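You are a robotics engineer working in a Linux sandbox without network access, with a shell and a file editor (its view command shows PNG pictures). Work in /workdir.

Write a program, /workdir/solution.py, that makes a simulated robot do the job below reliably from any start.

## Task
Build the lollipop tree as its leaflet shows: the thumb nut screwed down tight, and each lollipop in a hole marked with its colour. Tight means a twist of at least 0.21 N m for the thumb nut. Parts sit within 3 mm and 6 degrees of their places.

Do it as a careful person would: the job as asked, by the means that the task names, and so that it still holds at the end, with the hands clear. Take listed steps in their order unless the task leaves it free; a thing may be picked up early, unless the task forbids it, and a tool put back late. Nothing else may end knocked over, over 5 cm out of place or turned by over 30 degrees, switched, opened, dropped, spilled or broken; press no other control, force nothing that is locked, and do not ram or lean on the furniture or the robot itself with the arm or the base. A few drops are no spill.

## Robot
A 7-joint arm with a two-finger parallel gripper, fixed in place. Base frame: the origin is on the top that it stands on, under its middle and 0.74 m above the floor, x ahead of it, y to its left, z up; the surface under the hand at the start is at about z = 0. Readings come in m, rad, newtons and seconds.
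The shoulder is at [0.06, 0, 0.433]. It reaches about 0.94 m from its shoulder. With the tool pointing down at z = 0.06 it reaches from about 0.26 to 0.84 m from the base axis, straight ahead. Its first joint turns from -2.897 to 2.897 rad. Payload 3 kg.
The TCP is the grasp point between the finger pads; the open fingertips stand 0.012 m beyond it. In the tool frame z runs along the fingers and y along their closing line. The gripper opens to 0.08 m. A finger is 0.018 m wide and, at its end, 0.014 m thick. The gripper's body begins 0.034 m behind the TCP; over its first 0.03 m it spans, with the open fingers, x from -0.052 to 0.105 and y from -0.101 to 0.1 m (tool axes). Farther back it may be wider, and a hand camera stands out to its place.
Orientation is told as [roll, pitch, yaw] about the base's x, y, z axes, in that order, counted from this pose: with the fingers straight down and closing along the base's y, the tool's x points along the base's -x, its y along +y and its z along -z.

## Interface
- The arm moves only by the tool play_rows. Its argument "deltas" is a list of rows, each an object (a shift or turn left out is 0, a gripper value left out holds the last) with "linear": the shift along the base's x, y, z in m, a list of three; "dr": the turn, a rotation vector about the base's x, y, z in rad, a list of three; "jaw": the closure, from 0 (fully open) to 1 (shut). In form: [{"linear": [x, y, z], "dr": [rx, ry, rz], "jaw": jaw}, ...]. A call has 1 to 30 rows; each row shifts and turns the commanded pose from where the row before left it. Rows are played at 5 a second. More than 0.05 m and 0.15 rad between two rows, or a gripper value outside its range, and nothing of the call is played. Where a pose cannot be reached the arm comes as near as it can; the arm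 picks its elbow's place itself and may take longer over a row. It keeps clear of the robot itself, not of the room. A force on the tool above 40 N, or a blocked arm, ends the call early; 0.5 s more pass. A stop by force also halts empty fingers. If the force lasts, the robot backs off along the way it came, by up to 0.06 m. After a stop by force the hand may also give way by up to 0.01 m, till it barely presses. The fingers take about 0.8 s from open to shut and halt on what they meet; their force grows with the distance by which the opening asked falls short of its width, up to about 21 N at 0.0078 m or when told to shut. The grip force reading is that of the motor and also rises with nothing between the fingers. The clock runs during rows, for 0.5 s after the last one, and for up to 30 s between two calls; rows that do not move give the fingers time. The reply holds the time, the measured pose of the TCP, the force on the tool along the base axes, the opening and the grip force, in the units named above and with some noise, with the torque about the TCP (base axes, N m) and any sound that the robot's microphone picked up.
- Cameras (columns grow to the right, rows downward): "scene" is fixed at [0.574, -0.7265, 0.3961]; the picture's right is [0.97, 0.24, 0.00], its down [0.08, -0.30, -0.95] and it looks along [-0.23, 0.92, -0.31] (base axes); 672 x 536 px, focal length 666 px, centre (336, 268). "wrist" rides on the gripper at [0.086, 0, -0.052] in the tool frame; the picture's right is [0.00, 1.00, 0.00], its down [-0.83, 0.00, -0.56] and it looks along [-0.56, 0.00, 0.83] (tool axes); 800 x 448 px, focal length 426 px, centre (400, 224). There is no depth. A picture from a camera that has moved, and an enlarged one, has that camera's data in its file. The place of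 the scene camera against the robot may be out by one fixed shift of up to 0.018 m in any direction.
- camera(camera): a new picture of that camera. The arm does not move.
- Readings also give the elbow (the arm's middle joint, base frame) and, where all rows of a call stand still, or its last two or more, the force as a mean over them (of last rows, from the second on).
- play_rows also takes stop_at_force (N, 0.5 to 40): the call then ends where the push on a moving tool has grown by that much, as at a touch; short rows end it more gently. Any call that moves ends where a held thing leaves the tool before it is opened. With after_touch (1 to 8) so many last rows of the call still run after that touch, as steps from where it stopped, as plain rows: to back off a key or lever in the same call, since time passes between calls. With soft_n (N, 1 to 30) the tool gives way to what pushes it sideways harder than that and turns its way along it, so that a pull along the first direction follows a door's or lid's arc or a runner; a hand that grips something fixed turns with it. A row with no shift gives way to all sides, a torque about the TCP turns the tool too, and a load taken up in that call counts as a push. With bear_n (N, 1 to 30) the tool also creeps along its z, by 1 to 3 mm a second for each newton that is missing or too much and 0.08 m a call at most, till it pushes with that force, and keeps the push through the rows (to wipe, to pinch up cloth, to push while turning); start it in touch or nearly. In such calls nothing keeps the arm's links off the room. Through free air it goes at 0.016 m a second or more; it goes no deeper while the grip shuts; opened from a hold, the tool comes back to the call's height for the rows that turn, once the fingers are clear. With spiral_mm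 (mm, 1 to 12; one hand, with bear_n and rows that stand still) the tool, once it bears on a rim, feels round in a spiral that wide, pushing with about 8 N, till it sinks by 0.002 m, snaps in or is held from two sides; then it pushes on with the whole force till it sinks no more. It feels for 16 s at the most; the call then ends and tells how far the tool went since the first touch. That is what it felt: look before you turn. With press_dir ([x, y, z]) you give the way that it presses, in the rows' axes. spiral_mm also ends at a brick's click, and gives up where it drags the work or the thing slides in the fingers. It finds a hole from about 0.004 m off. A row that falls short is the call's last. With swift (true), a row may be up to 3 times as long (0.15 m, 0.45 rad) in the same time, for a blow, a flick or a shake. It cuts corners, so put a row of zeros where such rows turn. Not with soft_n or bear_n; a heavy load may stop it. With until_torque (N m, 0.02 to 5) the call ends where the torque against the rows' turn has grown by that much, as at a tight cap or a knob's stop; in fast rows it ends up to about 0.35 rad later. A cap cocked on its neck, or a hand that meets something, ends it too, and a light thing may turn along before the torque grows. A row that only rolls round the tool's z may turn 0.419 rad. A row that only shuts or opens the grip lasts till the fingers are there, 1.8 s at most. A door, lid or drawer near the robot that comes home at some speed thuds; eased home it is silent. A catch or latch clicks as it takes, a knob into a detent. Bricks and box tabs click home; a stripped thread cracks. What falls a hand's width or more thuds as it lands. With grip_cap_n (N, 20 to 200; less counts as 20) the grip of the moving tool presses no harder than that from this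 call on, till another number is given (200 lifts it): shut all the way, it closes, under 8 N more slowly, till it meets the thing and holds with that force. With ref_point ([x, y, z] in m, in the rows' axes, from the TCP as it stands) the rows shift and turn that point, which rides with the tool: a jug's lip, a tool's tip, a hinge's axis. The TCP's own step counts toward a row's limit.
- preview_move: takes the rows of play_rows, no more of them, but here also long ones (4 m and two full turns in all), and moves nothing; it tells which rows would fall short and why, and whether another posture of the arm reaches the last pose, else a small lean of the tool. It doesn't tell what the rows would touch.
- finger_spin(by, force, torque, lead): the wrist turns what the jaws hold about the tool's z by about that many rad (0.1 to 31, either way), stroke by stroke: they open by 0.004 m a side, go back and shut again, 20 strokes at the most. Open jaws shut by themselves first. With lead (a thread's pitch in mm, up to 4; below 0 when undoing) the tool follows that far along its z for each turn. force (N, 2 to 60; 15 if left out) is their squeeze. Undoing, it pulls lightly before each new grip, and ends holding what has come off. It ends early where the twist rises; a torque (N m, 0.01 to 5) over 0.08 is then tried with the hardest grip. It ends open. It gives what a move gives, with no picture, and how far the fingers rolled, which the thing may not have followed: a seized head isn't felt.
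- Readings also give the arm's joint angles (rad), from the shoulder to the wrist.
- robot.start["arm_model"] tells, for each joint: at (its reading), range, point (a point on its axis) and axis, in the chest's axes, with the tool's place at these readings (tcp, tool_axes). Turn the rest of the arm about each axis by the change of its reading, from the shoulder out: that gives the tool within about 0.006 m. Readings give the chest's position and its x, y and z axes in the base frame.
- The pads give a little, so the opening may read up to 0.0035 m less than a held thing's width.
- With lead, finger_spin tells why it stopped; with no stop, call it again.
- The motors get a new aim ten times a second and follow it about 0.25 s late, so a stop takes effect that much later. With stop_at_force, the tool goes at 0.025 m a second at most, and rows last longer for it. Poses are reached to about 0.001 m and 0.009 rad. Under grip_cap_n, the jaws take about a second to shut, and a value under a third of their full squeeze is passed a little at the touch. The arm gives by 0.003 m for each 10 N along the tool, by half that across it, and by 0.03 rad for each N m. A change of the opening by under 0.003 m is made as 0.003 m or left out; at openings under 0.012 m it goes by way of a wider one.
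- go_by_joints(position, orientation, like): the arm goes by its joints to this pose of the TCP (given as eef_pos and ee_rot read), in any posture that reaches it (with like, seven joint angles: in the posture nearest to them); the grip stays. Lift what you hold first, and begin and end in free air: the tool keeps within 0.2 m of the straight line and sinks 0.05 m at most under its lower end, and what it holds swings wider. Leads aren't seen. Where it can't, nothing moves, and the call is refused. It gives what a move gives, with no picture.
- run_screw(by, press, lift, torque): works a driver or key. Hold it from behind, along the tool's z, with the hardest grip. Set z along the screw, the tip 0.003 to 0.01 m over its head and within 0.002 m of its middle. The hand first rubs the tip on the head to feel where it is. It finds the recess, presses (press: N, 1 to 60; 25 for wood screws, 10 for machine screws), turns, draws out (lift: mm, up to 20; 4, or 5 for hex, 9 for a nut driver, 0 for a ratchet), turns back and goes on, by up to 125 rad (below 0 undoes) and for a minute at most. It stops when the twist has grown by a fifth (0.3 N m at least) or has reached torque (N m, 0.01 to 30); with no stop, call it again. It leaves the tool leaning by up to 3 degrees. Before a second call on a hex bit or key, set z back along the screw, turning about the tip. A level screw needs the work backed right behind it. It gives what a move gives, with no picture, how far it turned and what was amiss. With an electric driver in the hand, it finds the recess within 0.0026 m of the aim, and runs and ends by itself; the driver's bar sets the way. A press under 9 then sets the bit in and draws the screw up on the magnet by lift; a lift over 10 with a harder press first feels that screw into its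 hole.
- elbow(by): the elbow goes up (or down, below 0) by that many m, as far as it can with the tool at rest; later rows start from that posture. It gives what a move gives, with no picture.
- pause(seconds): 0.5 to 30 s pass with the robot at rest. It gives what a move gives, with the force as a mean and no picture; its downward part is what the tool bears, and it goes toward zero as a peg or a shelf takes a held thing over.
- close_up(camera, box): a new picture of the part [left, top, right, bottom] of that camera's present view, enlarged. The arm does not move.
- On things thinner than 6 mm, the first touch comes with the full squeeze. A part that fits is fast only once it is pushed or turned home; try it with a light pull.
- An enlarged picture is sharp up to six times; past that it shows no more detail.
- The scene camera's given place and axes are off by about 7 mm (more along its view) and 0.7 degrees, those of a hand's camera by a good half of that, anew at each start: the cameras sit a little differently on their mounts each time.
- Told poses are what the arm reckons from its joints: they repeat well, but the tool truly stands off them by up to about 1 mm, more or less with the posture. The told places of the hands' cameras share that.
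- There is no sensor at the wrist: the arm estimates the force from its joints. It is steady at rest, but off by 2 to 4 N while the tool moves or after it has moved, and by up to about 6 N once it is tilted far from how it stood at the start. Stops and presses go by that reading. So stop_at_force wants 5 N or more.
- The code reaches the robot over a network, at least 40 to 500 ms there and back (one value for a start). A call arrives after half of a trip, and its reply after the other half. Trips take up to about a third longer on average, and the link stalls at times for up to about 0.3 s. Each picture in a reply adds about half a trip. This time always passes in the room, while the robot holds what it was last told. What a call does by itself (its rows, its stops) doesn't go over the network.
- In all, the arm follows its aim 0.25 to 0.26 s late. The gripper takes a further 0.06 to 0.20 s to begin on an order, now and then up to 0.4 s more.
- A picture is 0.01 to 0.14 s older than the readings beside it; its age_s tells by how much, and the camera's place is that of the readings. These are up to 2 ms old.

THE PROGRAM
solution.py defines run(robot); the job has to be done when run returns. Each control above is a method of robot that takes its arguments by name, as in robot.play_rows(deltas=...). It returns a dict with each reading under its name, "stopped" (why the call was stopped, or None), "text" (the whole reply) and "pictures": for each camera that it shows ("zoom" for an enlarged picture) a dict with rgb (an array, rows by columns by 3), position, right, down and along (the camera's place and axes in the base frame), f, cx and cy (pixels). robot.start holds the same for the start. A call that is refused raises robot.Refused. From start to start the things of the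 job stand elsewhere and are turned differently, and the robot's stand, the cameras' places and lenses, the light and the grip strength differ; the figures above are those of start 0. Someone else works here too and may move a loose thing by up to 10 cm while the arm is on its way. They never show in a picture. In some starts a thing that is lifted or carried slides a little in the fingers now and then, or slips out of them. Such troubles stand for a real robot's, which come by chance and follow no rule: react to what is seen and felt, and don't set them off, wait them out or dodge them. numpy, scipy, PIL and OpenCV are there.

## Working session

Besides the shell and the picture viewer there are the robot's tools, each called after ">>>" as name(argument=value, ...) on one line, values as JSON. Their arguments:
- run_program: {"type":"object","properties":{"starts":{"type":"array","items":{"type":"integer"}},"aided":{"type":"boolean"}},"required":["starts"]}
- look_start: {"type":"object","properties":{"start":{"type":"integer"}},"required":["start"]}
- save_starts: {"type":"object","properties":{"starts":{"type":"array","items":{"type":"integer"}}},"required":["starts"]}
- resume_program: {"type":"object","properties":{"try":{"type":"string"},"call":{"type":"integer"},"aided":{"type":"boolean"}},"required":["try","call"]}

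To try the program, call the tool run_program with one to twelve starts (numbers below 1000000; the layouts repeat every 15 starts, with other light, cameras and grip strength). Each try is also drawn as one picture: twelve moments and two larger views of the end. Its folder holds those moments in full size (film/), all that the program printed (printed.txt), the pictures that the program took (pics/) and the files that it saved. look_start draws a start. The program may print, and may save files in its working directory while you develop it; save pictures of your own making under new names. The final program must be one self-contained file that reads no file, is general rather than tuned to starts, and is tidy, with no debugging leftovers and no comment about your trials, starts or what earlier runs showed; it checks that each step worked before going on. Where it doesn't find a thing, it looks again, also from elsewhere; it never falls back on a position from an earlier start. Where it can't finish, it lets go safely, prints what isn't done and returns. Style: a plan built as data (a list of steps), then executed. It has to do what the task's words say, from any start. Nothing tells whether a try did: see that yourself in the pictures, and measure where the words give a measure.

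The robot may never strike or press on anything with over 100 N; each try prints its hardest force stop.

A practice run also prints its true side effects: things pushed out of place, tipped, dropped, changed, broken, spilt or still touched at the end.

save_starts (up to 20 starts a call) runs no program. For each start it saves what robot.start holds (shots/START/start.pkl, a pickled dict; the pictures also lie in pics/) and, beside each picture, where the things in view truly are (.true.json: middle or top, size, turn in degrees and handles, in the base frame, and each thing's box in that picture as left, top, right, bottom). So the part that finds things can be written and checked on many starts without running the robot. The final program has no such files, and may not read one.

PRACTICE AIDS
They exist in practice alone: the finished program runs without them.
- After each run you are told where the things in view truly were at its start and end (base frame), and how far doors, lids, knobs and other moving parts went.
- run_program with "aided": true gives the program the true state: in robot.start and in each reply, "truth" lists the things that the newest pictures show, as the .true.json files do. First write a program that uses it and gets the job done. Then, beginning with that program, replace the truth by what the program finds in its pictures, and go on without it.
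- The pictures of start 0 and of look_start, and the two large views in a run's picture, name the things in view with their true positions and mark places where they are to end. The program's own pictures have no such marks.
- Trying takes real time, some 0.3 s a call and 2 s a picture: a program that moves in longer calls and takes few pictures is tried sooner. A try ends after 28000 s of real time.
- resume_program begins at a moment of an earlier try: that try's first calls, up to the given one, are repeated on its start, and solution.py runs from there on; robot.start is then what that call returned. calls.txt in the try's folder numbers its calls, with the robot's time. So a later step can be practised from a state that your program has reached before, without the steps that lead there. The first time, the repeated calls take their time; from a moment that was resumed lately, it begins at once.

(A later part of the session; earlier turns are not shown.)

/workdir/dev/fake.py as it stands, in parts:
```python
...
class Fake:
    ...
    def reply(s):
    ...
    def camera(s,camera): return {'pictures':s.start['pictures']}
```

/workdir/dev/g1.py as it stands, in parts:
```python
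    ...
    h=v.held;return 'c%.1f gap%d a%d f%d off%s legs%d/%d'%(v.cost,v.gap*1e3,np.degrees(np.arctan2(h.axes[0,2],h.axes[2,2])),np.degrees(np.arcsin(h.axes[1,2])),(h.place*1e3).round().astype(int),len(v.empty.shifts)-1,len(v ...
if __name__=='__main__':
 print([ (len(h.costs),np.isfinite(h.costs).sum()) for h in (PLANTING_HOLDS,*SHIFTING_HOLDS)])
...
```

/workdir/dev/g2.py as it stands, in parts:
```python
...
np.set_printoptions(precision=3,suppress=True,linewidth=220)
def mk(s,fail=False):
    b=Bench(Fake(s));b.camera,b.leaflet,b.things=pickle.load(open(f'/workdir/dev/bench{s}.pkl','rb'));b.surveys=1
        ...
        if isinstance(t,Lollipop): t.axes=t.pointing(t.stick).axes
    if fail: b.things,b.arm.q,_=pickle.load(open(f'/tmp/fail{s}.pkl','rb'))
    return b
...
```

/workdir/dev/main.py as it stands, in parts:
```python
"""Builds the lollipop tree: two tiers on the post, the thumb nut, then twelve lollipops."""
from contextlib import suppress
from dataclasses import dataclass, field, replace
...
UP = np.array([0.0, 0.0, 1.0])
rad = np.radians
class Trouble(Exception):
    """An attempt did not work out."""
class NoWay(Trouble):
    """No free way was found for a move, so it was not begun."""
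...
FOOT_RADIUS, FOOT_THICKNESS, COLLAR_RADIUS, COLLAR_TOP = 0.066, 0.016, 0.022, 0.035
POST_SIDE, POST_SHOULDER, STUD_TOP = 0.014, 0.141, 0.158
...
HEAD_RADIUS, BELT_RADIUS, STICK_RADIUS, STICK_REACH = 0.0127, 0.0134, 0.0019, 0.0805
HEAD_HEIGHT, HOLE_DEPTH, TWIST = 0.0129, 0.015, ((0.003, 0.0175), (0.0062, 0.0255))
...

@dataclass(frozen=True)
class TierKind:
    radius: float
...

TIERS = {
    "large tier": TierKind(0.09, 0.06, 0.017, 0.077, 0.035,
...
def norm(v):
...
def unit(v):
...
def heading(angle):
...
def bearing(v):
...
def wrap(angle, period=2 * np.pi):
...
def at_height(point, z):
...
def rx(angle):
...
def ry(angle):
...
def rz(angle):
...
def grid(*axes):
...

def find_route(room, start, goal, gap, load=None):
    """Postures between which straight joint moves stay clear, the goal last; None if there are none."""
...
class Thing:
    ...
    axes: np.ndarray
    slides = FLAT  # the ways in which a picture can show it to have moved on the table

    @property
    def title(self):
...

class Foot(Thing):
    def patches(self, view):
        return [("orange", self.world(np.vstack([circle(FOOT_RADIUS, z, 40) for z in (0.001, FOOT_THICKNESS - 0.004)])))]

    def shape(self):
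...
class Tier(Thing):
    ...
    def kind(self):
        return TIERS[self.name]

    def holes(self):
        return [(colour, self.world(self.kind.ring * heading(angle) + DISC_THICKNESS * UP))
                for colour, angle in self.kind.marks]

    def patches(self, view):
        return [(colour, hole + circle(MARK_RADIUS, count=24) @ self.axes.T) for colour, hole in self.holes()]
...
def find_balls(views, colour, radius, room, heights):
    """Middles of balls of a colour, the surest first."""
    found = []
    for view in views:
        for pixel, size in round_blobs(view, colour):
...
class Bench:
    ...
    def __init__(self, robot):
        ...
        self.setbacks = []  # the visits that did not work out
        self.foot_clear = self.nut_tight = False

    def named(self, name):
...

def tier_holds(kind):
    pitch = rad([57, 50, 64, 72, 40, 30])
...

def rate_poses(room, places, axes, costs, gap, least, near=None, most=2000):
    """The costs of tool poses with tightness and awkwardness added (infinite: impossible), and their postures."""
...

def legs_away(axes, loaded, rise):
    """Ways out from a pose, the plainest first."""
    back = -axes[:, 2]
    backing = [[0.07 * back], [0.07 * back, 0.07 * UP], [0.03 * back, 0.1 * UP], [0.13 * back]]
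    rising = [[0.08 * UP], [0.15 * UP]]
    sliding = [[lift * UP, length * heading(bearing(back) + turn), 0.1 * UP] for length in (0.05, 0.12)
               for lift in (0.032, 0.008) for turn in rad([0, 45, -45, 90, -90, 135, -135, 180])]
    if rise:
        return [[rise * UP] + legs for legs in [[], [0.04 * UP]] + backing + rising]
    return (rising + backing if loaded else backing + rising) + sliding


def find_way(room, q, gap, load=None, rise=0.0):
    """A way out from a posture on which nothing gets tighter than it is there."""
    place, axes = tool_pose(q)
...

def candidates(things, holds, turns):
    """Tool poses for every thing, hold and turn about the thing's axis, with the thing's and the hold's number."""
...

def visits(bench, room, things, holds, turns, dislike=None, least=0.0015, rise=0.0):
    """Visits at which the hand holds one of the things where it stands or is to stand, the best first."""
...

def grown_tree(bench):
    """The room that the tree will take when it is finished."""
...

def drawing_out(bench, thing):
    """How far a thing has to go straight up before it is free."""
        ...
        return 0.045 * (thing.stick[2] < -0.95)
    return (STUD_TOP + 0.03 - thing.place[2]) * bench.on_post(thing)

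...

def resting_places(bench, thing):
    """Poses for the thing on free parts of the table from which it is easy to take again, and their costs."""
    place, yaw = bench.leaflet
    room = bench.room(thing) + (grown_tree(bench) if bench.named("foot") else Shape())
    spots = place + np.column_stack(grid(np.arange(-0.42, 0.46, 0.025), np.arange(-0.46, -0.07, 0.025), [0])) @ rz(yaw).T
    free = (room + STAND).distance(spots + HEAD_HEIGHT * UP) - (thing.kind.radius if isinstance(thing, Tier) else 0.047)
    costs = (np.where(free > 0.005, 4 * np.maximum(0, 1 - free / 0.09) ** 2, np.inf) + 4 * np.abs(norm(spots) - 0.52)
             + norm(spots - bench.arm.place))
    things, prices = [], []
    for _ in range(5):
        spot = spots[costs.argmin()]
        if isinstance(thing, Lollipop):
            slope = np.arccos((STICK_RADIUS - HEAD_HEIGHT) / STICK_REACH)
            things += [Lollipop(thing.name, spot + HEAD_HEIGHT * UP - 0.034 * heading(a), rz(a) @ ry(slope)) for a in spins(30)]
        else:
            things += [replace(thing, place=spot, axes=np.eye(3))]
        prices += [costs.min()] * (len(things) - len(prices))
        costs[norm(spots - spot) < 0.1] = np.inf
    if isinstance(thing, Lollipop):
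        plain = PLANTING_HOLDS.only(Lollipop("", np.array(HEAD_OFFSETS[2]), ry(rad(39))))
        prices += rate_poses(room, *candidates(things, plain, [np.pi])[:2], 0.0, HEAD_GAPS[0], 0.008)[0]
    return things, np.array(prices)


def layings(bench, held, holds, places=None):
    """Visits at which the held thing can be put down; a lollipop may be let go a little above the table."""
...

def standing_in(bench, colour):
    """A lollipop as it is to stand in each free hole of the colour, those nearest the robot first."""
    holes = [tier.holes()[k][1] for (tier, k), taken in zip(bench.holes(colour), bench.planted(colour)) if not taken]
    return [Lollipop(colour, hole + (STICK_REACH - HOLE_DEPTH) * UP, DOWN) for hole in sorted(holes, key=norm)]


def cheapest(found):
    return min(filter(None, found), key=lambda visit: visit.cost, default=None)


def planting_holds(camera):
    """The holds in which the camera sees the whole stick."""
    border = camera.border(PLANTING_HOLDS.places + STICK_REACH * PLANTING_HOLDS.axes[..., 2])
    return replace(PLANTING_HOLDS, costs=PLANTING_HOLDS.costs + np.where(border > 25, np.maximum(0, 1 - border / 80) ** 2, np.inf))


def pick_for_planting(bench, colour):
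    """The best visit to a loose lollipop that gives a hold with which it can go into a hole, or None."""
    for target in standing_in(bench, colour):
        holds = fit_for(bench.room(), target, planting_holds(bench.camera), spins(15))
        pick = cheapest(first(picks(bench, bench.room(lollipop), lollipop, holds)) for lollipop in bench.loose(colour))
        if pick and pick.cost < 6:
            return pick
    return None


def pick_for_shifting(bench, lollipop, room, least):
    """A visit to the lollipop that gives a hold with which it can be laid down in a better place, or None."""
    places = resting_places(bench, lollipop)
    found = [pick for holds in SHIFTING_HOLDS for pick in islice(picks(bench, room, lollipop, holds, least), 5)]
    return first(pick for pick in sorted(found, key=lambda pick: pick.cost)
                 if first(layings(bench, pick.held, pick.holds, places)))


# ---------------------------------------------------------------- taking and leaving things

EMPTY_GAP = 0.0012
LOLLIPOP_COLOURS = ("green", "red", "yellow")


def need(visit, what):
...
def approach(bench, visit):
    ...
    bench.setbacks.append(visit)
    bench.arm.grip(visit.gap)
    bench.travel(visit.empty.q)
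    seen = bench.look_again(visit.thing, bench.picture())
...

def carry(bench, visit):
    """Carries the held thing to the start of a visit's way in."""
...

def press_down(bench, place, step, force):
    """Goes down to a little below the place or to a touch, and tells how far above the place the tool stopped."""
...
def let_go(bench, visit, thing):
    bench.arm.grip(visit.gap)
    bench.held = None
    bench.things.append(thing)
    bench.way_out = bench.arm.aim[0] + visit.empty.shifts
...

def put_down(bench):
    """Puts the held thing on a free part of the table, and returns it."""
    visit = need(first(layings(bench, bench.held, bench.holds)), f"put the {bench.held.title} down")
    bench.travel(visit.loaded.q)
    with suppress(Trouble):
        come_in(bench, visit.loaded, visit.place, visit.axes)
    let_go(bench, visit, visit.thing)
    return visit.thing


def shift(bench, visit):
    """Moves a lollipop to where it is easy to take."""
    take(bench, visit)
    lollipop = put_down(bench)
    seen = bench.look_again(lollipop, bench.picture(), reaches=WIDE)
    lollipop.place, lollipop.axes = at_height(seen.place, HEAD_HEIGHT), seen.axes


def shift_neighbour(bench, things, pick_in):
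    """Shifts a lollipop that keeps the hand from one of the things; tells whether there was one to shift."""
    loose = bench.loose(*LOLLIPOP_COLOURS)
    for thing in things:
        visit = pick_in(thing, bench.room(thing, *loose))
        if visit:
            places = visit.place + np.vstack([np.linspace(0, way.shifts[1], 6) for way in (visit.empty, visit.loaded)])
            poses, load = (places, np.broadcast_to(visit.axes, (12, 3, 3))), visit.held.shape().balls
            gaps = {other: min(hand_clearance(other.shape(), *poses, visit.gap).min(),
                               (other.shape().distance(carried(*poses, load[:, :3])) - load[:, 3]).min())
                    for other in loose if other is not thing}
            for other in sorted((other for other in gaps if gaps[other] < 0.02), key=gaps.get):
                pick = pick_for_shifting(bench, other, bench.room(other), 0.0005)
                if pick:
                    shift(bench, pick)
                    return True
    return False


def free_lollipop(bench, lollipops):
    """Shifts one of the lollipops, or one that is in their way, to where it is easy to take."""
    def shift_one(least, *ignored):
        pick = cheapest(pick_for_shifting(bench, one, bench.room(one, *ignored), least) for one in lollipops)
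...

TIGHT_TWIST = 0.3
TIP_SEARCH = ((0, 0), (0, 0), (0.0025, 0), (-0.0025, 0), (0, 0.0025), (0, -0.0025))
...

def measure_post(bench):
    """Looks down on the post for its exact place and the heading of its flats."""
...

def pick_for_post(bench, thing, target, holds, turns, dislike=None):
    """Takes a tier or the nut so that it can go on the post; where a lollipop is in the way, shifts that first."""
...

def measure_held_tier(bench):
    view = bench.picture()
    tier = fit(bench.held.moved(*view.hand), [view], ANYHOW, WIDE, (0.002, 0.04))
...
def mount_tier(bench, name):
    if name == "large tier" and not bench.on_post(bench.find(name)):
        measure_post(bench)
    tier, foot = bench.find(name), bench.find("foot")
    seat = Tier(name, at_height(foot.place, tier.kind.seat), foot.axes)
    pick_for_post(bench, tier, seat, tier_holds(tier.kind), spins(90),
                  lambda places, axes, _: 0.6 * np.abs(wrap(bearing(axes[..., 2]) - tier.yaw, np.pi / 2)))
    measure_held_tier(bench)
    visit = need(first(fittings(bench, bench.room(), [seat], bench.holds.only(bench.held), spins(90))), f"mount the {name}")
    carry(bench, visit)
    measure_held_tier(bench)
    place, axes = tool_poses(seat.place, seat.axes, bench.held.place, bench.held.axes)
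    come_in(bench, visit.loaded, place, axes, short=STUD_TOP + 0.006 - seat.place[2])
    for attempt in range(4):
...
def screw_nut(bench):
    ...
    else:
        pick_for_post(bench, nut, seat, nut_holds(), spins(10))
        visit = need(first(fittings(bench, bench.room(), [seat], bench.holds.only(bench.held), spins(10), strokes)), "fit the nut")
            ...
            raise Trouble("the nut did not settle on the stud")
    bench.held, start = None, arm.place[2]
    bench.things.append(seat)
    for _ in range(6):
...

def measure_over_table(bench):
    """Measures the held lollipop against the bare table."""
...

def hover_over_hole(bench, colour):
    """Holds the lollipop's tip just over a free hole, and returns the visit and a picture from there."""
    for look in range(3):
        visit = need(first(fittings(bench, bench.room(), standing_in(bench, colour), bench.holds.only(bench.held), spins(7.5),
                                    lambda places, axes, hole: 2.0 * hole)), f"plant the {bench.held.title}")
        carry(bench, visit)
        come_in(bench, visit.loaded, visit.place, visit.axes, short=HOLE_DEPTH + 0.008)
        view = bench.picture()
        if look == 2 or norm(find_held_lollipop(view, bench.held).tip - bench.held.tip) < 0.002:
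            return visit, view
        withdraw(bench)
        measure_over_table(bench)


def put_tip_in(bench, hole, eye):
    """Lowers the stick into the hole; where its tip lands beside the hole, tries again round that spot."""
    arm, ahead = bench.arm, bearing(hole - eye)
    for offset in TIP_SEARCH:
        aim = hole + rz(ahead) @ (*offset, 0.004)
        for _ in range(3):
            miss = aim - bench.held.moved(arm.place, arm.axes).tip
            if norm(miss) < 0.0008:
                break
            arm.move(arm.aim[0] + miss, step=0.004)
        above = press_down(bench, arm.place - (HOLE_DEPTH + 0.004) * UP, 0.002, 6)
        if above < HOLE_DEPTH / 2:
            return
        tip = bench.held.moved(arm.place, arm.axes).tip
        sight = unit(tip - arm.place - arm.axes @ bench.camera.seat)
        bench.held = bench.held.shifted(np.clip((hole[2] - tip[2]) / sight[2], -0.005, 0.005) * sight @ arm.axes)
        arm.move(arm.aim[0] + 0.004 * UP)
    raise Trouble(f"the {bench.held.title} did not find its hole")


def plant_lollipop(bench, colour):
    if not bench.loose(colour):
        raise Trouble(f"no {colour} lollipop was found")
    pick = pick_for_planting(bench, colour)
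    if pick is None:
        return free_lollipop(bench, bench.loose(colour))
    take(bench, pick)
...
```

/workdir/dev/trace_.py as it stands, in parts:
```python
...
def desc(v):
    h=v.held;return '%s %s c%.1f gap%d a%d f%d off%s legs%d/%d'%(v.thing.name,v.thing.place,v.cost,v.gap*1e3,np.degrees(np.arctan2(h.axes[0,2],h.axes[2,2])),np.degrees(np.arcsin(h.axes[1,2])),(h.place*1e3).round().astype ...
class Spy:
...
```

View /workdir/dev/t.png

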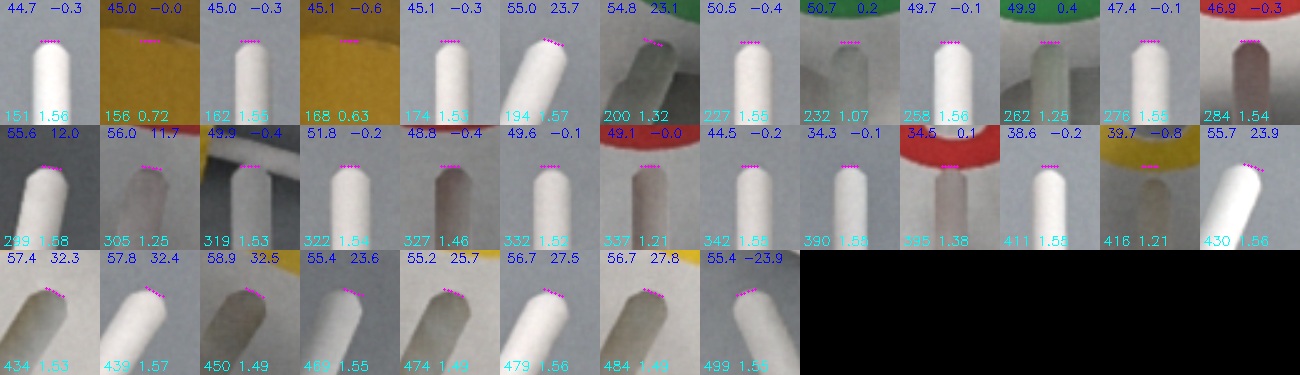

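```bash
cd /workdir && export OMP_NUM_THREADS=1 OPENBLAS_NUM_THREADS=1; cp -r src /tmp/src_v1; python - <<'E'
def sub(s,a,b):
    assert a in s,a
    return s.replace(a,b)
def between(s,a,b,new):
    i=s.index(a);j=s.index(b,i) if b else len(s)
    return s[:i]+new+s[j:]
s=open('src/a_head.py').read()
s=sub(s,"from contextlib import suppress","from collections import Counter\nfrom contextlib import suppress")
s=sub(s,'''TIERS = {''','''LOLLIPOP_COLOURS = ("green", "red", "yellow")
TIERS = {''')
open('src/a_head.py','w').write(s)

s=open('src/e_things.py').read()
s=sub(s,"    slides = FLAT  # the ways in which a picture can show it to have moved on the table\n","    slides = FLAT  # the ways in which a picture can show it to have moved on the table\n    radius = 0.047  # of the patch of table that it needs\n")
s=sub(s,"class Foot(Thing):\n","class Foot(Thing):\n    radius = FOOT_RADIUS\n\n")
s=sub(s,'''        return TIERS[self.name]

''','''        return TIERS[self.name]

    @property
    def radius(self):
        return self.kind.radius

''')
open('src/e_things.py','w').write(s)

s=open('src/h_plan.py').read()
s=between(s,"def tier_holds(kind):","def rate_poses",'''def upright_holds(height, pitches, width, gaps):
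    """Holds on a standing thing's axis at a height, with the hand leaning by the pitches, the first one liked best."""
    axes = np.swapaxes(ry(rad(pitches)) @ DOWN, 1, 2)
    return Holds(-height * axes[..., 2], axes, 2 * np.abs(rad(pitches) - rad(pitches[0])), width, gaps)


def tier_holds(kind, pitches=(57, 50, 64, 72, 40, 30)):
    return upright_holds(kind.height - 0.012, pitches, 2 * kind.hub + 0.0005, (0.06, 0.05))


def nut_holds(pitches=(0,)):
    return upright_holds(0.016, pitches, 0.0305, (0.052, 0.044, 0.039))


def lying(colour, middle, way):
    """A lollipop that lies on the table with its stick pointing that way."""
    slope = np.arccos((STICK_RADIUS - HEAD_HEIGHT) / STICK_REACH)
    return Lollipop(colour, middle + HEAD_HEIGHT * UP - 0.034 * heading(way), rz(way) @ ry(slope))


def standing(colour, hole):
    return Lollipop(colour, hole + (STICK_REACH - HOLE_DEPTH) * UP, DOWN)


def candidates(things, holds, turns):
    """Tool poses for every thing, hold and turn about the thing's axis, with the thing's and the hold's number."""
    t, h, turn = grid(np.arange(len(things)), np.arange(len(holds.costs)), turns)
    places, axes = (np.array([getattr(thing, key) for thing in things]) for key in ("place", "axes"))
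    return *tool_poses(places[t], axes[t] @ rz(turn), holds.places[h], holds.axes[h]), t, h


def lollipop_holds(pitches, skews, offsets, stations, width, gaps):
    """Holds by the stick's angles from the fingers, the grasped point's offset and its station along the stick."""
    pitch, skew, k, station = grid(rad(pitches), rad(skews), np.arange(len(offsets)), stations)
    axes, offset = ry(pitch) @ rx(skew), np.array(offsets)[k]
    costs = 1.5 * np.abs(skew) + (norm(offset * (1.5, 0, 1)) / 0.009) ** 2 + 10 * (station - stations[0])
    holds = Holds(offset - station[:, None] * axes[..., 2], axes, costs, width, gaps)
    shape = Lollipop("", np.zeros(3), np.eye(3)).shape()
    hands = tool_poses(np.zeros(3), np.eye(3), holds.places, axes)
    free = (hand_clearance(shape, *hands, width + 0.003) > -0.001) & (hand_clearance(shape, *hands, gaps[-1]) > 0.0005)
    heights = hand_height(*candidates([lying("", np.zeros(3), 0.0)], holds, spins(15))[:2], gaps[-1])
    free &= heights.reshape(len(costs), -1).max(1) > -0.006
    return Holds(holds.places[free], axes[free], costs[free], width, gaps)


POST_HOLD = upright_holds(0.128, (0,), POST_SIDE, (0.04,))
HEAD_OFFSETS = (0, 0, 0), (0, 0, 0.003), (-0.003, 0, 0.005), (0, 0, 0.007)
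HEAD_GRIP = 0.0256, (0.042, 0.036, 0.032)
PLAIN_HOLDS = lollipop_holds([39, 29, 49], [0], HEAD_OFFSETS[2:3], [0.0], *HEAD_GRIP)
PLANTING_HOLDS = lollipop_holds(np.arange(24, 57, 5.0), np.arange(-24, 25, 12), HEAD_OFFSETS, [0.0], *HEAD_GRIP)
SHIFTING_HOLDS = (
    lollipop_holds(np.arange(-165, 180, 15), np.arange(-45, 46, 15), HEAD_OFFSETS[1:], [0.0], *HEAD_GRIP),
    lollipop_holds(np.arange(-165, 180, 15), [-75, -65, -55, -45, 45, 55, 65, 75],
                   [(x, 0, z) for x in (-0.0055, -0.003, 0, 0.003, 0.0055) for z in (0.005, 0.0075, 0.009)],
                   [0.0], *HEAD_GRIP),
    lollipop_holds(np.r_[-150:-29:15, 30:151:15], [0], [(0, 0, z) for z in (0.003, 0.006, 0.0075, 0.009)],
                   [0.04, 0.05, 0.06, 0.068], 0.003, (0.022, 0.013)),
)


def fitting_holds(camera, thing):
    """The holds with which a thing is built in; of a lollipop the camera has to see the whole stick."""
    if not isinstance(thing, Lollipop):
        return tier_holds(thing.kind) if isinstance(thing, Tier) else nut_holds()
    border = camera.border(PLANTING_HOLDS.places + STICK_REACH * PLANTING_HOLDS.axes[..., 2])
    costs = PLANTING_HOLDS.costs + np.where(border > 25, np.maximum(0, 1 - border / 80) ** 2, np.inf)
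    return replace(PLANTING_HOLDS, costs=costs)


def shifting_holds(thing):
    """The families of holds with which a thing can be moved over the table."""
    if isinstance(thing, Lollipop):
        return SHIFTING_HOLDS
    return [tier_holds(thing.kind, (30, 0, 15, 45, 60, 72)) if isinstance(thing, Tier)
            else nut_holds((0, 15, 30, 45, -15, -30))]


''')
s=between(s,"def legs_away","def find_way",'''def legs_away(axes, loaded, rise):
    """Ways out from a pose, the plainest first."""
    back = -axes[:, 2]
    backing = [[0.07 * back], [0.07 * back, 0.07 * UP], [0.03 * back, 0.1 * UP], [0.13 * back]]
    rising = [[0.08 * UP], [0.15 * UP]]
    aside = [[length * heading(bearing(back) + turn), *then] for length in (0.05, 0.12)
             for turn in rad([0, 45, -45, 90, -90, 135, -135, 180]) for then in ([0.1 * UP], [])]
    if rise:
        return [[rise * UP] + legs for legs in [[], [0.04 * UP]] + backing + rising + aside]
    return ((rising + backing if loaded else backing + rising)
            + [[start] + legs for legs in aside for start in (0.032 * UP, 0.008 * UP, 0.035 * back)])


''')
i=s.index("def candidates(things",s.index("def find_way"));s=s[:i]+s[s.index("def visits",i):]
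s=between(s,"def grown_tree","def drawing_out",'''def tiers_on(foot):
    return [Tier(name, at_height(foot.place, kind.seat), foot.axes) for name, kind in TIERS.items()]


def grown_tree(foot):
    """The room that the tree will take when it is finished."""
    return sum((tier.shape() for tier in tiers_on(foot)),
               Shape(drums=[foot.drum(0.088, 0.06, 0.134), foot.drum(0.052, 0.1, 0.194)]))


''')
s=sub(s,"return (STUD_TOP + 0.03 - thing.place[2]) * bench.on_post(thing)","return (STUD_TOP + 0.03 - thing.place[2]) * (thing.place[2] > 0.03 and bench.on_post(thing))")
s=between(s,"def resting_places","def layings",'''def resting_places(bench, thing):
    """Poses for the thing on free parts of the table from which it is easy to take again, and their costs."""
    place, yaw = bench.leaflet
    room = sum(map(grown_tree, bench.named("foot")), bench.room(thing))
    spots = np.column_stack(grid(np.arange(-0.42, 0.46, 0.025), np.arange(-0.46, -0.07, 0.025), [0]))
    spots = place + spots @ rz(yaw).T
    free = (room + STAND).distance(spots + HEAD_HEIGHT * UP) - thing.radius
    costs = (np.where(free > 0.005, 4 * np.maximum(0, 1 - free / 0.09) ** 2, np.inf) + 4 * np.abs(norm(spots) - 0.52)
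             + norm(spots - bench.arm.place))
    things, prices = [], []
    for _ in range(5):
        spot = spots[costs.argmin()]
        if isinstance(thing, Lollipop):
            things += [lying(thing.name, spot, way) for way in spins(30)]
        else:
            things += [replace(thing, place=spot, axes=np.eye(3))]
        prices += [costs.min()] * (len(things) - len(prices))
        costs[norm(spots - spot) < 0.1] = np.inf
    holds = PLAIN_HOLDS if isinstance(thing, Lollipop) else fitting_holds(bench.camera, thing)
    places, axes, _, _ = candidates(things, holds, [np.pi] if isinstance(thing, Lollipop) else spins(30))
    retaking = rate_poses(room, places, axes, 0.0, holds.gaps[0], 0.008)[0].reshape(len(things), -1)
    return things, prices + np.sort(retaking)[:, 1]


''')
s=between(s,"def standing_in",None,'''def standing_in(bench, colour):
    """A lollipop as it is to stand in each free hole of the colour, those nearest the robot first."""
    holes = [tier.holes()[k][1] for (tier, k), taken in zip(bench.holes(colour), bench.planted(colour)) if not taken]
    return [standing(colour, hole) for hole in sorted(holes, key=norm)]


def plantings(bench, targets, holds):
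    """Visits at which a lollipop is planted, liked less for a later target and where the tree hides the stick."""
    room = bench.room()

    def dislike(places, axes, t):
        eyes = places + axes @ bench.camera.seat + 0.025 * UP
        tips = np.array([target.tip + 0.025 * UP for target in targets])[t]
        lines = np.concatenate([np.linspace(tips + rise * UP, eyes, 12) for rise in (0.0, 0.015, 0.03)])
        return 2.0 * t + 2.5 * (room.around(targets[0].place, 0.35).distance(lines).min(0) < 0.004)

    return fittings(bench, room, targets, holds, spins(7.5), dislike)


def cheapest(found):
    return min(filter(None, found), key=lambda visit: visit.cost, default=None)


def pick_for_planting(bench, colour):
    """The best visit to a loose lollipop that gives a hold with which it can go into a hole, or None."""
    found = []
    for rank, target in enumerate(standing_in(bench, colour)):
        holds = fit_for(bench.room(), target, fitting_holds(bench.camera, target), spins(15))
        spare = holds.costs.min()
        offers = [pick for lollipop in bench.loose(colour)
                  for pick in islice(picks(bench, bench.room(lollipop), lollipop, holds), 3) if pick.cost < spare + 4.5]
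        for pick in sorted(offers, key=lambda pick: pick.cost):
            if first(plantings(bench, [target], holds.only(pick.held))):
                return pick
    return None


def pick_for_post(bench, thing, target, turns, dislike=None):
    """A visit to a tier or the nut that gives a hold with which it can go on the post, or None."""
    room, holds = bench.room(thing), fitting_holds(bench.camera, thing)
    return first(pick for pick in picks(bench, room, thing, fit_for(room, target, holds, spins(15)), dislike=dislike)
                 if first(fittings(bench, room, [target], holds.only(pick.held), turns)))


def pick_for_shifting(bench, thing, room, least):
    """A visit to the thing that gives a hold with which it can be laid down in a better place, or None."""
    found = [pick for holds in shifting_holds(thing) for pick in islice(picks(bench, room, thing, holds, least), 5)]
    places = resting_places(bench, thing) if found else None
    return first(pick for pick in sorted(found, key=lambda pick: pick.cost)
                 if first(layings(bench, pick.held, pick.holds, places)))


def crowding(bench):
    """The parts so near the foot that the tree would keep the hand from them."""
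    foot = bench.find("foot")
    parts = bench.loose(*LOLLIPOP_COLOURS) + bench.named("nut") + bench.named("small tier")
    room = bench.room(*parts, *bench.named("large tier")) + grown_tree(foot)
    return [part for part in parts if norm((part.place - foot.place)[:2]) < 0.22
            and not first(picks(bench, room, part, fitting_holds(bench.camera, part), 0.003))]


def site_cost(bench, foot):
    """How hard it would be to plant in the worst hole of a tree built on this foot."""
    tiers, worst = tiers_on(foot), 0.0
    room = sum((part.shape() for part in (foot, *tiers)), leaflet_shape(*bench.leaflet))
    for colour in LOLLIPOP_COLOURS:
        for hole in sorted((hole for tier in tiers for mark, hole in tier.holes() if mark == colour), key=norm):
            lollipop = standing(colour, hole)
            visit = first(fittings(bench, room, [lollipop], PLAIN_HOLDS, spins(15)))
            worst, room = max(worst, visit.cost if visit else 20.0), room + lollipop.shape()
    return worst


def better_site(bench):
    """The foot slid clear of the robot's stand and the leaflet, if some hole is hard to reach where it is."""
    foot = bench.find("foot")
    now = site_cost(bench, foot)
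    if now < HANDY_COST:
        return None
    reach, way = grid(np.arange(0, 0.15, 0.02), spins(15))
    paths = np.linspace(foot.place, foot.place + reach[:, None] * heading(way), 12)
    gaps = bench.room(foot).distance(paths + HEAD_HEIGHT * UP).min(0)
    from_stand, from_leaflet = (shape.solid_distance(paths[-1] + 0.08 * UP) for shape in (STAND, leaflet_shape(*bench.leaflet)))
    cramped = np.maximum(0, 0.3 - from_stand) ** 2 + 2 * np.maximum(0, 0.21 - from_leaflet) ** 2 + 0.05 * reach ** 2
    spot = paths[-1, np.where(gaps > min(gaps[0] - 0.001, FOOT_RADIUS + 0.008), cramped, np.inf).argmin()]
    costs = {Foot("foot", spot, rz(foot.yaw + turn)): abs(turn) for turn in rad([0, 15, -15, 30, -30, 45])}
    costs = {site: cost + site_cost(bench, site) for site, cost in costs.items()}
    return min(costs, key=costs.get) if min(costs.values()) < now - 1 else None
''')
s=s.replace("    found = []\n    for rank, target in enumerate(standing_in(bench, colour)):","    for target in standing_in(bench, colour):")
s=sub(s,"@dataclass(frozen=True)\nclass Holds","HANDY_COST = 3.5\n\n\n@dataclass(frozen=True)\nclass Holds")
open('src/h_plan.py','w').write(s)

s=open('src/i_hand.py').read()
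s=sub(s,'LOLLIPOP_COLOURS = ("green", "red", "yellow")\n','')
s=between(s,"def put_down",None,'''def put_down(bench):
    """Puts the held thing on a free part of the table, and returns it."""
    visit = travel_to(bench, layings(bench, bench.held, bench.holds), f"put the {bench.held.title} down")
    with suppress(Trouble):
        come_in(bench, visit.loaded, visit.place, visit.axes)
    thing = visit.thing
    if isinstance(thing, Lollipop):
        thing = replace(thing, place=at_height(thing.place, HEAD_HEIGHT))
    let_go(bench, visit, thing)
    return thing


def shift(bench, visit):
    """Moves a thing to where it is easy to take."""
    take(bench, visit)
    thing = put_down(bench)
    seen = bench.look_again(thing, bench.picture(), reaches=WIDE)
    thing.place, thing.axes = seen.place, seen.axes


def pick_of_neighbour(bench, things):
    """A visit by which a lollipop that keeps the hand from one of the things can be shifted, or None."""
    loose = bench.loose(*LOLLIPOP_COLOURS)
    for thing in things:
        visit = pick_for_shifting(bench, thing, bench.room(thing, *loose), 0.001)
        if visit:
            places = visit.place + np.vstack([np.linspace(0, way.shifts[1], 6) for way in (visit.empty, visit.loaded)])
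            poses, load = (places, np.broadcast_to(visit.axes, (12, 3, 3))), visit.held.shape().balls
            gaps = {other: min(hand_clearance(other.shape(), *poses, visit.gap).min(),
                               (other.shape().distance(carried(*poses, load[:, :3])) - load[:, 3]).min())
                    for other in loose if other is not thing}
            for other in sorted((other for other in gaps if gaps[other] < 0.02), key=gaps.get):
                pick = pick_for_shifting(bench, other, bench.room(other), 0.0005)
                if pick:
                    return pick
    return None


def make_room_for(bench, things):
    """Shifts one of the things, or a lollipop that is in their way, to where it is easy to take."""
    def pick_of_one(least, *ignored):
        return cheapest(pick_for_shifting(bench, thing, bench.room(thing, *ignored), least) for thing in things)

    shift(bench, need(pick_of_one(0.0015) or pick_of_neighbour(bench, things) or pick_of_one(-0.0005)
                      or pick_of_one(-0.0005, *bench.loose(*LOLLIPOP_COLOURS)), f"take the {things[0].title}"))


def take_stock(bench):
    """Gets the hand clear and empty, and looks at everything."""
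    arm = bench.arm
    with suppress(Trouble):
        withdraw(bench)
    if bench.held is not None and arm.gap > EMPTY_GAP:
        put_down(bench)
    bench.held = None
    for rise in (0.16, 0.1, 0.05) if arm.place[2] < 0.2 else ():
        path = track(arm.q, [arm.place + rise * UP], arm.axes)
        gaps = None if path is None else clearance(bench.room(), path, arm.gap)
        if path is not None and gaps.min() > min(gaps[0], 0.01) - 0.001:
            arm.move(arm.aim[0] + rise * UP)
            break
    bench.survey()
    bench.known = bench.checked = True


def abandon(bench):
    """Sets down what is still in the hand, straight below, and lifts the hand clear."""
    if bench.held is not None:
        arm = bench.arm
        arm.move(at_height(arm.aim[0], 0.0), stop_at_force=6)
        arm.grip(bench.holds.gaps[0])
        arm.move(arm.aim[0] + 0.15 * UP)
''')
s=between(s,"def carry(bench","def press_down",'''def travel_to(bench, offers, what):
    """Carries the held thing to the start of the way in of the first visit that it can get to, and returns that."""
    for visit in islice(offers, 4):
        with suppress(NoWay):
            bench.travel(visit.loaded.q)
            return visit
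    raise NoWay(f"there is no way to {what}")


def carry(bench, offers):
    visit = travel_to(bench, offers, f"fit the {bench.held.title}")
    check_hold(bench)
    bench.held = visit.held
    return visit


''')
s=sub(s,"    bench.arm.grip(visit.gap)\n    bench.held = None","    bench.arm.grip(visit.gap)\n    bench.held = None")
open('src/i_hand.py','w').write(s)

s=open('src/g_bench.py').read()
s=sub(s,"        self.foot_clear = self.nut_tight = False\n","        self.site = None  # where the foot stood when it had room round it\n        self.known = self.checked = self.nut_tight = False\n")
open('src/g_bench.py','w').write(s)

s=open('src/j_steps.py').read()
s=between(s,"TIGHT_TWIST","def measure_post",'''TIGHT_TWIST, GIVE = 0.3, 0.0014
TIP_SEARCH = (0, 0), (0, 0), (1, 0), (-1, 0), (2, 0), (-2, 0), (0, 1), (0, -1)


''')
s=between(s,"def pick_for_post","def measure_held_tier",'''def slide_foot(bench, site):
    """Moves the foot by its post, just clear of the table."""
    arm, foot, lift = bench.arm, bench.find("foot"), 0.008 * UP
    room = bench.room(foot)
    for visit in visits(bench, room, [foot], POST_HOLD, spins(90)):
        place, axes = tool_poses(site.place, site.axes, visit.held.place, visit.held.axes)
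        above = settle(visit.empty.q, place + visit.empty.shifts[-1], axes)
        path = None if above is None else track(above, [place], axes)
        if path is not None and clearance(room, path, visit.gap).min() > 0.01:
            take(bench, replace(visit, loaded=replace(visit.loaded, shifts=np.array([0 * lift, lift]))))
            arm.move(place + lift, axes, step=0.012)
            arm.move(arm.aim[0] - 1.2 * lift, stop_at_force=8)
            foot = bench.held.moved(arm.place, arm.axes)
            return let_go(bench, visit, Foot("foot", at_height(foot.place, 0), rz(foot.yaw)))
    raise NoWay("there is no way to slide the foot")


def prepare_site(bench):
    """Makes room round the foot, and slides it to where the hand can reach all the holes."""
    with suppress(NoWay):
        parts = crowding(bench)
        if parts:
            return make_room_for(bench, parts)
    measure_post(bench)
    with suppress(NoWay):
        site = better_site(bench)
        if site:
            return slide_foot(bench, site)
    bench.site = bench.find("foot").place


def site_ready(bench):
    return bench.site is not None and (any(map(bench.on_post, bench.named("large tier"))) or bench.nut_tight
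                                       or any(norm(foot.place - bench.site) < 0.01 for foot in bench.named("foot")))


''')
s=between(s,"    seat = Tier(name, at_height","    measure_held_tier(bench)\n    place",'''    seat = Tier(name, at_height(foot.place, tier.kind.seat), foot.axes)
    pick = pick_for_post(bench, tier, seat, spins(90),
                         lambda places, axes, _: 0.6 * np.abs(wrap(bearing(axes[..., 2]) - tier.yaw, np.pi / 2)))
    if pick is None:
        return make_room_for(bench, [tier])
    take(bench, pick)
    measure_held_tier(bench)
    visit = carry(bench, fittings(bench, bench.room(), [seat], bench.holds.only(bench.held), spins(90)))
''')
s=sub(s,'''    if name == "large tier" and not bench.on_post(bench.find(name)):
''','''    if name == "large tier" and not bench.on_post(bench.find(name)) and bench.find("foot").place is not bench.site:
''')
s=between(s,"        pick_for_post(bench, nut","        axis = ",'''        pick = pick_for_post(bench, nut, seat, spins(10))
        if pick is None:
            return make_room_for(bench, [nut])
        take(bench, pick)
        visit = carry(bench, fittings(bench, bench.room(), [seat], bench.holds.only(bench.held), spins(10), strokes))
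''')
s=sub(s,"    bench.held, start = None, arm.place[2]\n","    bench.held = None\n")
s=between(s,"def measure_over_table",None,'''def hover_over_hole(bench, colour):
    """Holds the lollipop upright with its tip just over a free hole, and returns the visit and a picture from there."""
    for _ in range(3):
        withdraw(bench)
        visit = carry(bench, plantings(bench, standing_in(bench, colour), bench.holds.only(bench.held)))
        views = [bench.picture()]
        come_in(bench, visit.loaded, visit.place, visit.axes, short=HOLE_DEPTH + 0.01)
        views.append(bench.picture())
        bench.held = find_held_lollipop(views, visit.held)
        if norm(bench.held.stick - visit.held.stick) < 0.06 and norm(bench.held.place - visit.held.place) < 0.003:
            break
    return visit, views[-1]


def put_tip_in(bench, hole):
    """Lowers the stick into the hole; where its tip lands beside the hole, tries again round that spot."""
    arm = bench.arm
    for offset in TIP_SEARCH:
        sight = unit(bench.held.tip - bench.camera.seat)
        aim = hole + 0.004 * UP + rz(bearing(arm.axes @ sight)) @ (*offset, 0) * 0.0035
        for _ in range(3):
            miss = aim - bench.held.moved(arm.place, arm.axes).tip
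            if norm(miss) < 0.0008:
                break
            arm.move(arm.aim[0] + miss, step=0.004)
        if press_down(bench, arm.place - (HOLE_DEPTH + 0.004) * UP, 0.002, 6) < HOLE_DEPTH / 2:
            return
        depth = (hole[2] - GIVE - bench.held.moved(arm.place, arm.axes).tip[2]) / (arm.axes @ sight)[2]
        if offset == (0, 0):
            bench.held = bench.held.shifted(np.clip(0.7 * depth, -0.004, 0.004) * sight)
        arm.move(arm.aim[0] + 0.005 * UP)
    raise Trouble(f"the {bench.held.title} did not find its hole")


def plant_lollipop(bench, colour):
    if not bench.loose(colour) or not standing_in(bench, colour):
        raise Trouble(f"no {colour} lollipop or no hole for it was found")
    pick = pick_for_planting(bench, colour)
    if pick is None:
        return make_room_for(bench, bench.loose(colour))
    take(bench, pick)
    bench.setbacks.append(pick)
    bench.held = find_held_lollipop([bench.picture()], bench.held)
    visit, view = hover_over_hole(bench, colour)
    tier, k = min(bench.holes(colour), key=lambda hole: norm(hole[0].holes()[hole[1]][1] - visit.thing.tip))
    put_tip_in(bench, bench.follow_tree(tier, view).holes()[k][1])
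    lollipop = standing(colour, tier.holes()[k][1])
    let_go(bench, visit, lollipop)
    bench.look_again(lollipop.taken_as(WrappedHead), bench.picture(), FREE, WIDE)
    bench.setbacks.remove(pick)


def planted_enough(bench, colour, count):
    return sum(map(bool, bench.planted(colour))) >= count


# ---------------------------------------------------------------- the plan

@dataclass(frozen=True)
class Step:
    goal: str
    act: Callable
    done: Callable
    vital: bool = True  # whether the later steps depend on it
    patience: int = 18  # each try uses up one, and a trouble two more


PLAN = [
    Step("the parts found", take_stock, lambda bench: bench.known, patience=60),
    Step("room round the foot", prepare_site, site_ready, vital=False, patience=24),
    *(Step(f"the {name} on the post", partial(mount_tier, name=name), partial(Bench.mounted, name=name))
      for name in TIERS),
    Step("the thumb nut tight", screw_nut, lambda bench: bench.nut_tight),
    *(Step(f"{colour} lollipop {count} in its hole", partial(plant_lollipop, colour=colour),
           partial(planted_enough, colour=colour, count=count), vital=False)
      for colour in LOLLIPOP_COLOURS for count in (1, 2, 3, 4)),
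    Step("the tree looked over", take_stock, lambda bench: bench.checked),
]


def next_step(bench, spent):
    """The first step that is not done and is still worth a try, or None."""
    for step in PLAN:
        if not step.done(bench):
            if spent[step] < step.patience:
                return step
            if step.vital:
                return None
    return None


def run(robot):
    bench, spent = Bench(robot), Counter()
    while step := next_step(bench, spent):
        spent[step] += 1
        bench.checked = False
        try:
            step.act(bench)
        except Trouble as trouble:
            print(f"{step.goal}: {trouble}; looking again")
            spent[step] += 2
            bench.known = False
    with suppress(Trouble):
        abandon(bench)
    undone = [step.goal for step in PLAN if not step.done(bench)]
    print("Not done: " + "; ".join(undone) if undone else "The tree is built.")
''')
open('src/j_steps.py','w').write(s)
E
cat > dev/sim.py <<'E'
"""runs the real steps against a kinematic fake with perfect perception"""
import sys; sys.path.insert(0,'/workdir/dev')
import main as M
from main import *
import pickle,time
from fake import Fake
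np.set_printoptions(precision=2,suppress=True,linewidth=220)
def desc(v):
    h=v.held;return '%s %s c%.1f gap%d a%d f%d off%s legs%d/%d'%(v.thing.name,v.thing.place,v.cost,v.gap*1e3,np.degrees(np.arctan2(h.axes[0,2],h.axes[2,2])),np.degrees(np.arcsin(h.axes[1,2])),(h.place*1e3).round().astype(int),len(v.empty.shifts)-1,len(v.loaded.shifts)-1)
class V:
    def __init__(s,b): s.hand=b.arm.place,b.arm.axes;s.eye=b.arm.place+b.arm.axes@b.camera.seat
class Stop(Exception): pass
def scatter(b,seed,count=6):
    """moves some loose things by up to 10 cm"""
    rng=np.random.default_rng(seed);loose=[t for t in b.things if not isinstance(t,Block) and t.place[2]<.02]
    for k in rng.permutation(len(loose))[:count]:
        t=loose[k];room=b.room(t)+STAND
        for _ in range(50):
            m=replace(t,place=t.place+rng.uniform(.03,.1)*heading(rng.uniform(0,7)),axes=rz(rng.normal(0,.5))@t.axes);B=m.shape().balls
            if (room.distance(B[:,:3])-B[:,3]).min()>.003 and room.distance(m.place+.01*UP)>getattr(m,'radius')*isinstance(m,(Tier,Foot)) and STAND.solid_distance(at_height(m.place,.08))>.03+.08*isinstance(m,(Tier,Foot)) and norm(m.place)<.85 and ((m.place-b.leaflet[0])@rz(b.leaflet[1]))[1]<.1:
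                t.place,t.axes=m.place,m.axes;break
def simulate(s,verbose):
    R=Fake(s%15);b=Bench(R);b.camera,b.leaflet,b.things=pickle.load(open(f'/workdir/dev/bench{s%15}.pkl','rb'));b.surveys=1
    for t in b.things:
        if isinstance(t,Lollipop): t.axes=t.pointing(t.stick).axes
    if s>=15: scatter(b,s)
    st=dict(w=0,shift=0,surv=-2,high=0,worst=0,slide=0,noway=0)
    def survey(self):
        st['surv']+=1
        if st['surv']>3: raise Stop
    Bench.survey=survey;Bench.picture=lambda self:V(self);Bench.look_again=lambda self,t,*a,**k:t
    M.find_held_lollipop=lambda v,h:h;M.measure_held_tier=lambda b:None;M.measure_post=lambda b:None
    def grip(self,gap): self.gap=R.gap=gap or st['w']
    Arm.grip=grip
    def press(b,place,*a):
        z=place[2]+(0.008 if b.held.name=='nut' else 0);b.arm.move(at_height(b.arm.aim[0],z));return z-place[2]
    M.press_down=press
    def spin(**k): r=R.reply();r['stopped']='torque';return r
    R.finger_spin=spin
    def take(b,v):
        st['w']=v.holds.width
        if verbose>1 or (verbose and v.cost>5): print('  ',s,'take',desc(v),flush=True)
        return ORIG['take'](b,v)
    def shift(b,v):
        st['shift']+=1
        if verbose: print('  ',s,'shift',desc(v),flush=True)
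        return ORIG['shift'](b,v)
    def carry(b,o):
        n=len(R.trace);v=ORIG['carry'](b,o);z=tool_pose(np.array(R.trace[n-1:]))[0][:,2].max();st['high']+=z>.35;st['worst']=max(st['worst'],v.cost)
        if verbose>1 or (verbose and v.cost>5): print('  ',s,'carry',desc(v),'z %.2f'%z,flush=True)
        return v
    def slide_foot(b,site):
        f=b.find('foot');st['slide']+=1
        if verbose: print('  ',s,'slide',f.place,site.place,'%.1f -> %.1f'%(site_cost(b,f),site_cost(b,site)))
        return ORIG['slide_foot'](b,site)
    def find_route(*a):
        r=ORIG['find_route'](*a)
        if r is None: st['noway']+=1;pickle.dump(a,open(f'/tmp/route{s}.pkl','wb'))
        return r
    M.take,M.shift,M.carry,M.slide_foot,M.find_route=take,shift,carry,slide_foot,find_route
    Bench.__new__=lambda cls,r:b;init=Bench.__init__;Bench.__init__=lambda *a:None
    t0=time.time()
    try: M.run(R)
    except Stop: pass
    Bench.__init__=init;Bench.__new__=lambda cls,*a:object.__new__(cls)
    undone=[x.goal for x in PLAN[1:-1] if not x.done(b)]
    if undone: pickle.dump((b.things,b.arm.q,b.setbacks),open(f'/tmp/fail{s}.pkl','wb'))
    st.pop('w');print(s,'BAD '+undone[0] if undone else 'ok',' '.join('%s %.3g'%x for x in st.items()),'calls',R.n,'%.0fs'%(time.time()-t0),flush=True)
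    return b
ORIG={n:getattr(M,n) for n in ('take','shift','carry','slide_foot','find_route')}
if __name__=='__main__':
    for s in map(int,sys.argv[2:]): simulate(s,int(sys.argv[1]))
E
sed -i 's/def mk(s,fail=False):/def mk(s,fail=False):\n    n=s;s%=15/; s#/tmp/fail{s}#/tmp/fail{n}#' dev/g2.py
dev/build.sh; (timeout 560 python dev/sim.py 1 0 2 4 1 > /tmp/a.txt 2>&1 & timeout 560 python dev/sim.py 1 7 9 12 14 > /tmp/b.txt 2>&1; wait); cat /tmp/a.txt /tmp/b.txt | grep -v 'shift.* c[0-2]\.\|The tree'
```

```text
   0 slide [0.27 0.17 0.  ] [0.35 0.17 0.  ] 20.0 -> 1.3
0 ok shift 8 surv 0 high 4 worst 2.51 slide 1 noway 0 calls 256 92s
   2 slide [ 0.28 -0.2   0.  ] [ 0.3  -0.28  0.  ] 20.0 -> 1.4
   2 shift green [ 0.26 -0.44  0.01] c5.4 gap32 a0 f64 off[-6  0  9] legs1/1
   2 take green [ 0.26 -0.44  0.01] c5.4 gap32 a0 f64 off[-6  0  9] legs1/1
2 ok shift 7 surv 0 high 5 worst 1.44 slide 1 noway 0 calls 255 96s
   4 shift green [ 0.08 -0.15  0.01] c3.4 gap42 a-119 f-55 off[-6  0  5] legs1/1
4 ok shift 10 surv 0 high 5 worst 1.23 slide 0 noway 0 calls 252 85s
   1 slide [ 0.22 -0.27  0.  ] [ 0.28 -0.32  0.  ] 20.0 -> 1.3
Not done: yellow lollipop 4 in its hole
1 BAD yellow lollipop 4 in its hole shift 23 surv 0 high 4 worst 2.39 slide 1 noway 1 calls 323 232s
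   7 shift yellow [ 0.67 -0.02  0.01] c4.8 gap32 a-29 f-54 off[6 0 9] legs1/1
7 ok shift 5 surv 0 high 5 worst 1.1 slide 0 noway 0 calls 212 58s
9 ok shift 5 surv 0 high 3 worst 3.96 slide 0 noway 0 calls 218 69s
   12 slide [ 0.29 -0.16  0.  ] [ 0.33 -0.17  0.  ] 20.0 -> 1.3
green lollipop 4 in its hole: there is no way to take the green lollipop; looking again
green lollipop 4 in its hole: there is no way to take the green lollipop; looking again
green lollipop 4 in its hole: there is no way to take the green lollipop; looking again
green lollipop 4 in its hole: there is no way to take the green lollipop; looking again
green lollipop 4 in its hole: there is no way to take the green lollipop; looking again
12 BAD green lollipop 4 in its hole shift 4 surv 4 high 0 worst 1.36 slide 1 noway 1 calls 90 95s
   14 slide [0.35 0.1  0.  ] [0.45 0.1  0.  ] 9.3 -> 1.1
14 ok shift 6 surv 0 high 4 worst 0.897 slide 1 noway 0 calls 228 58s
```

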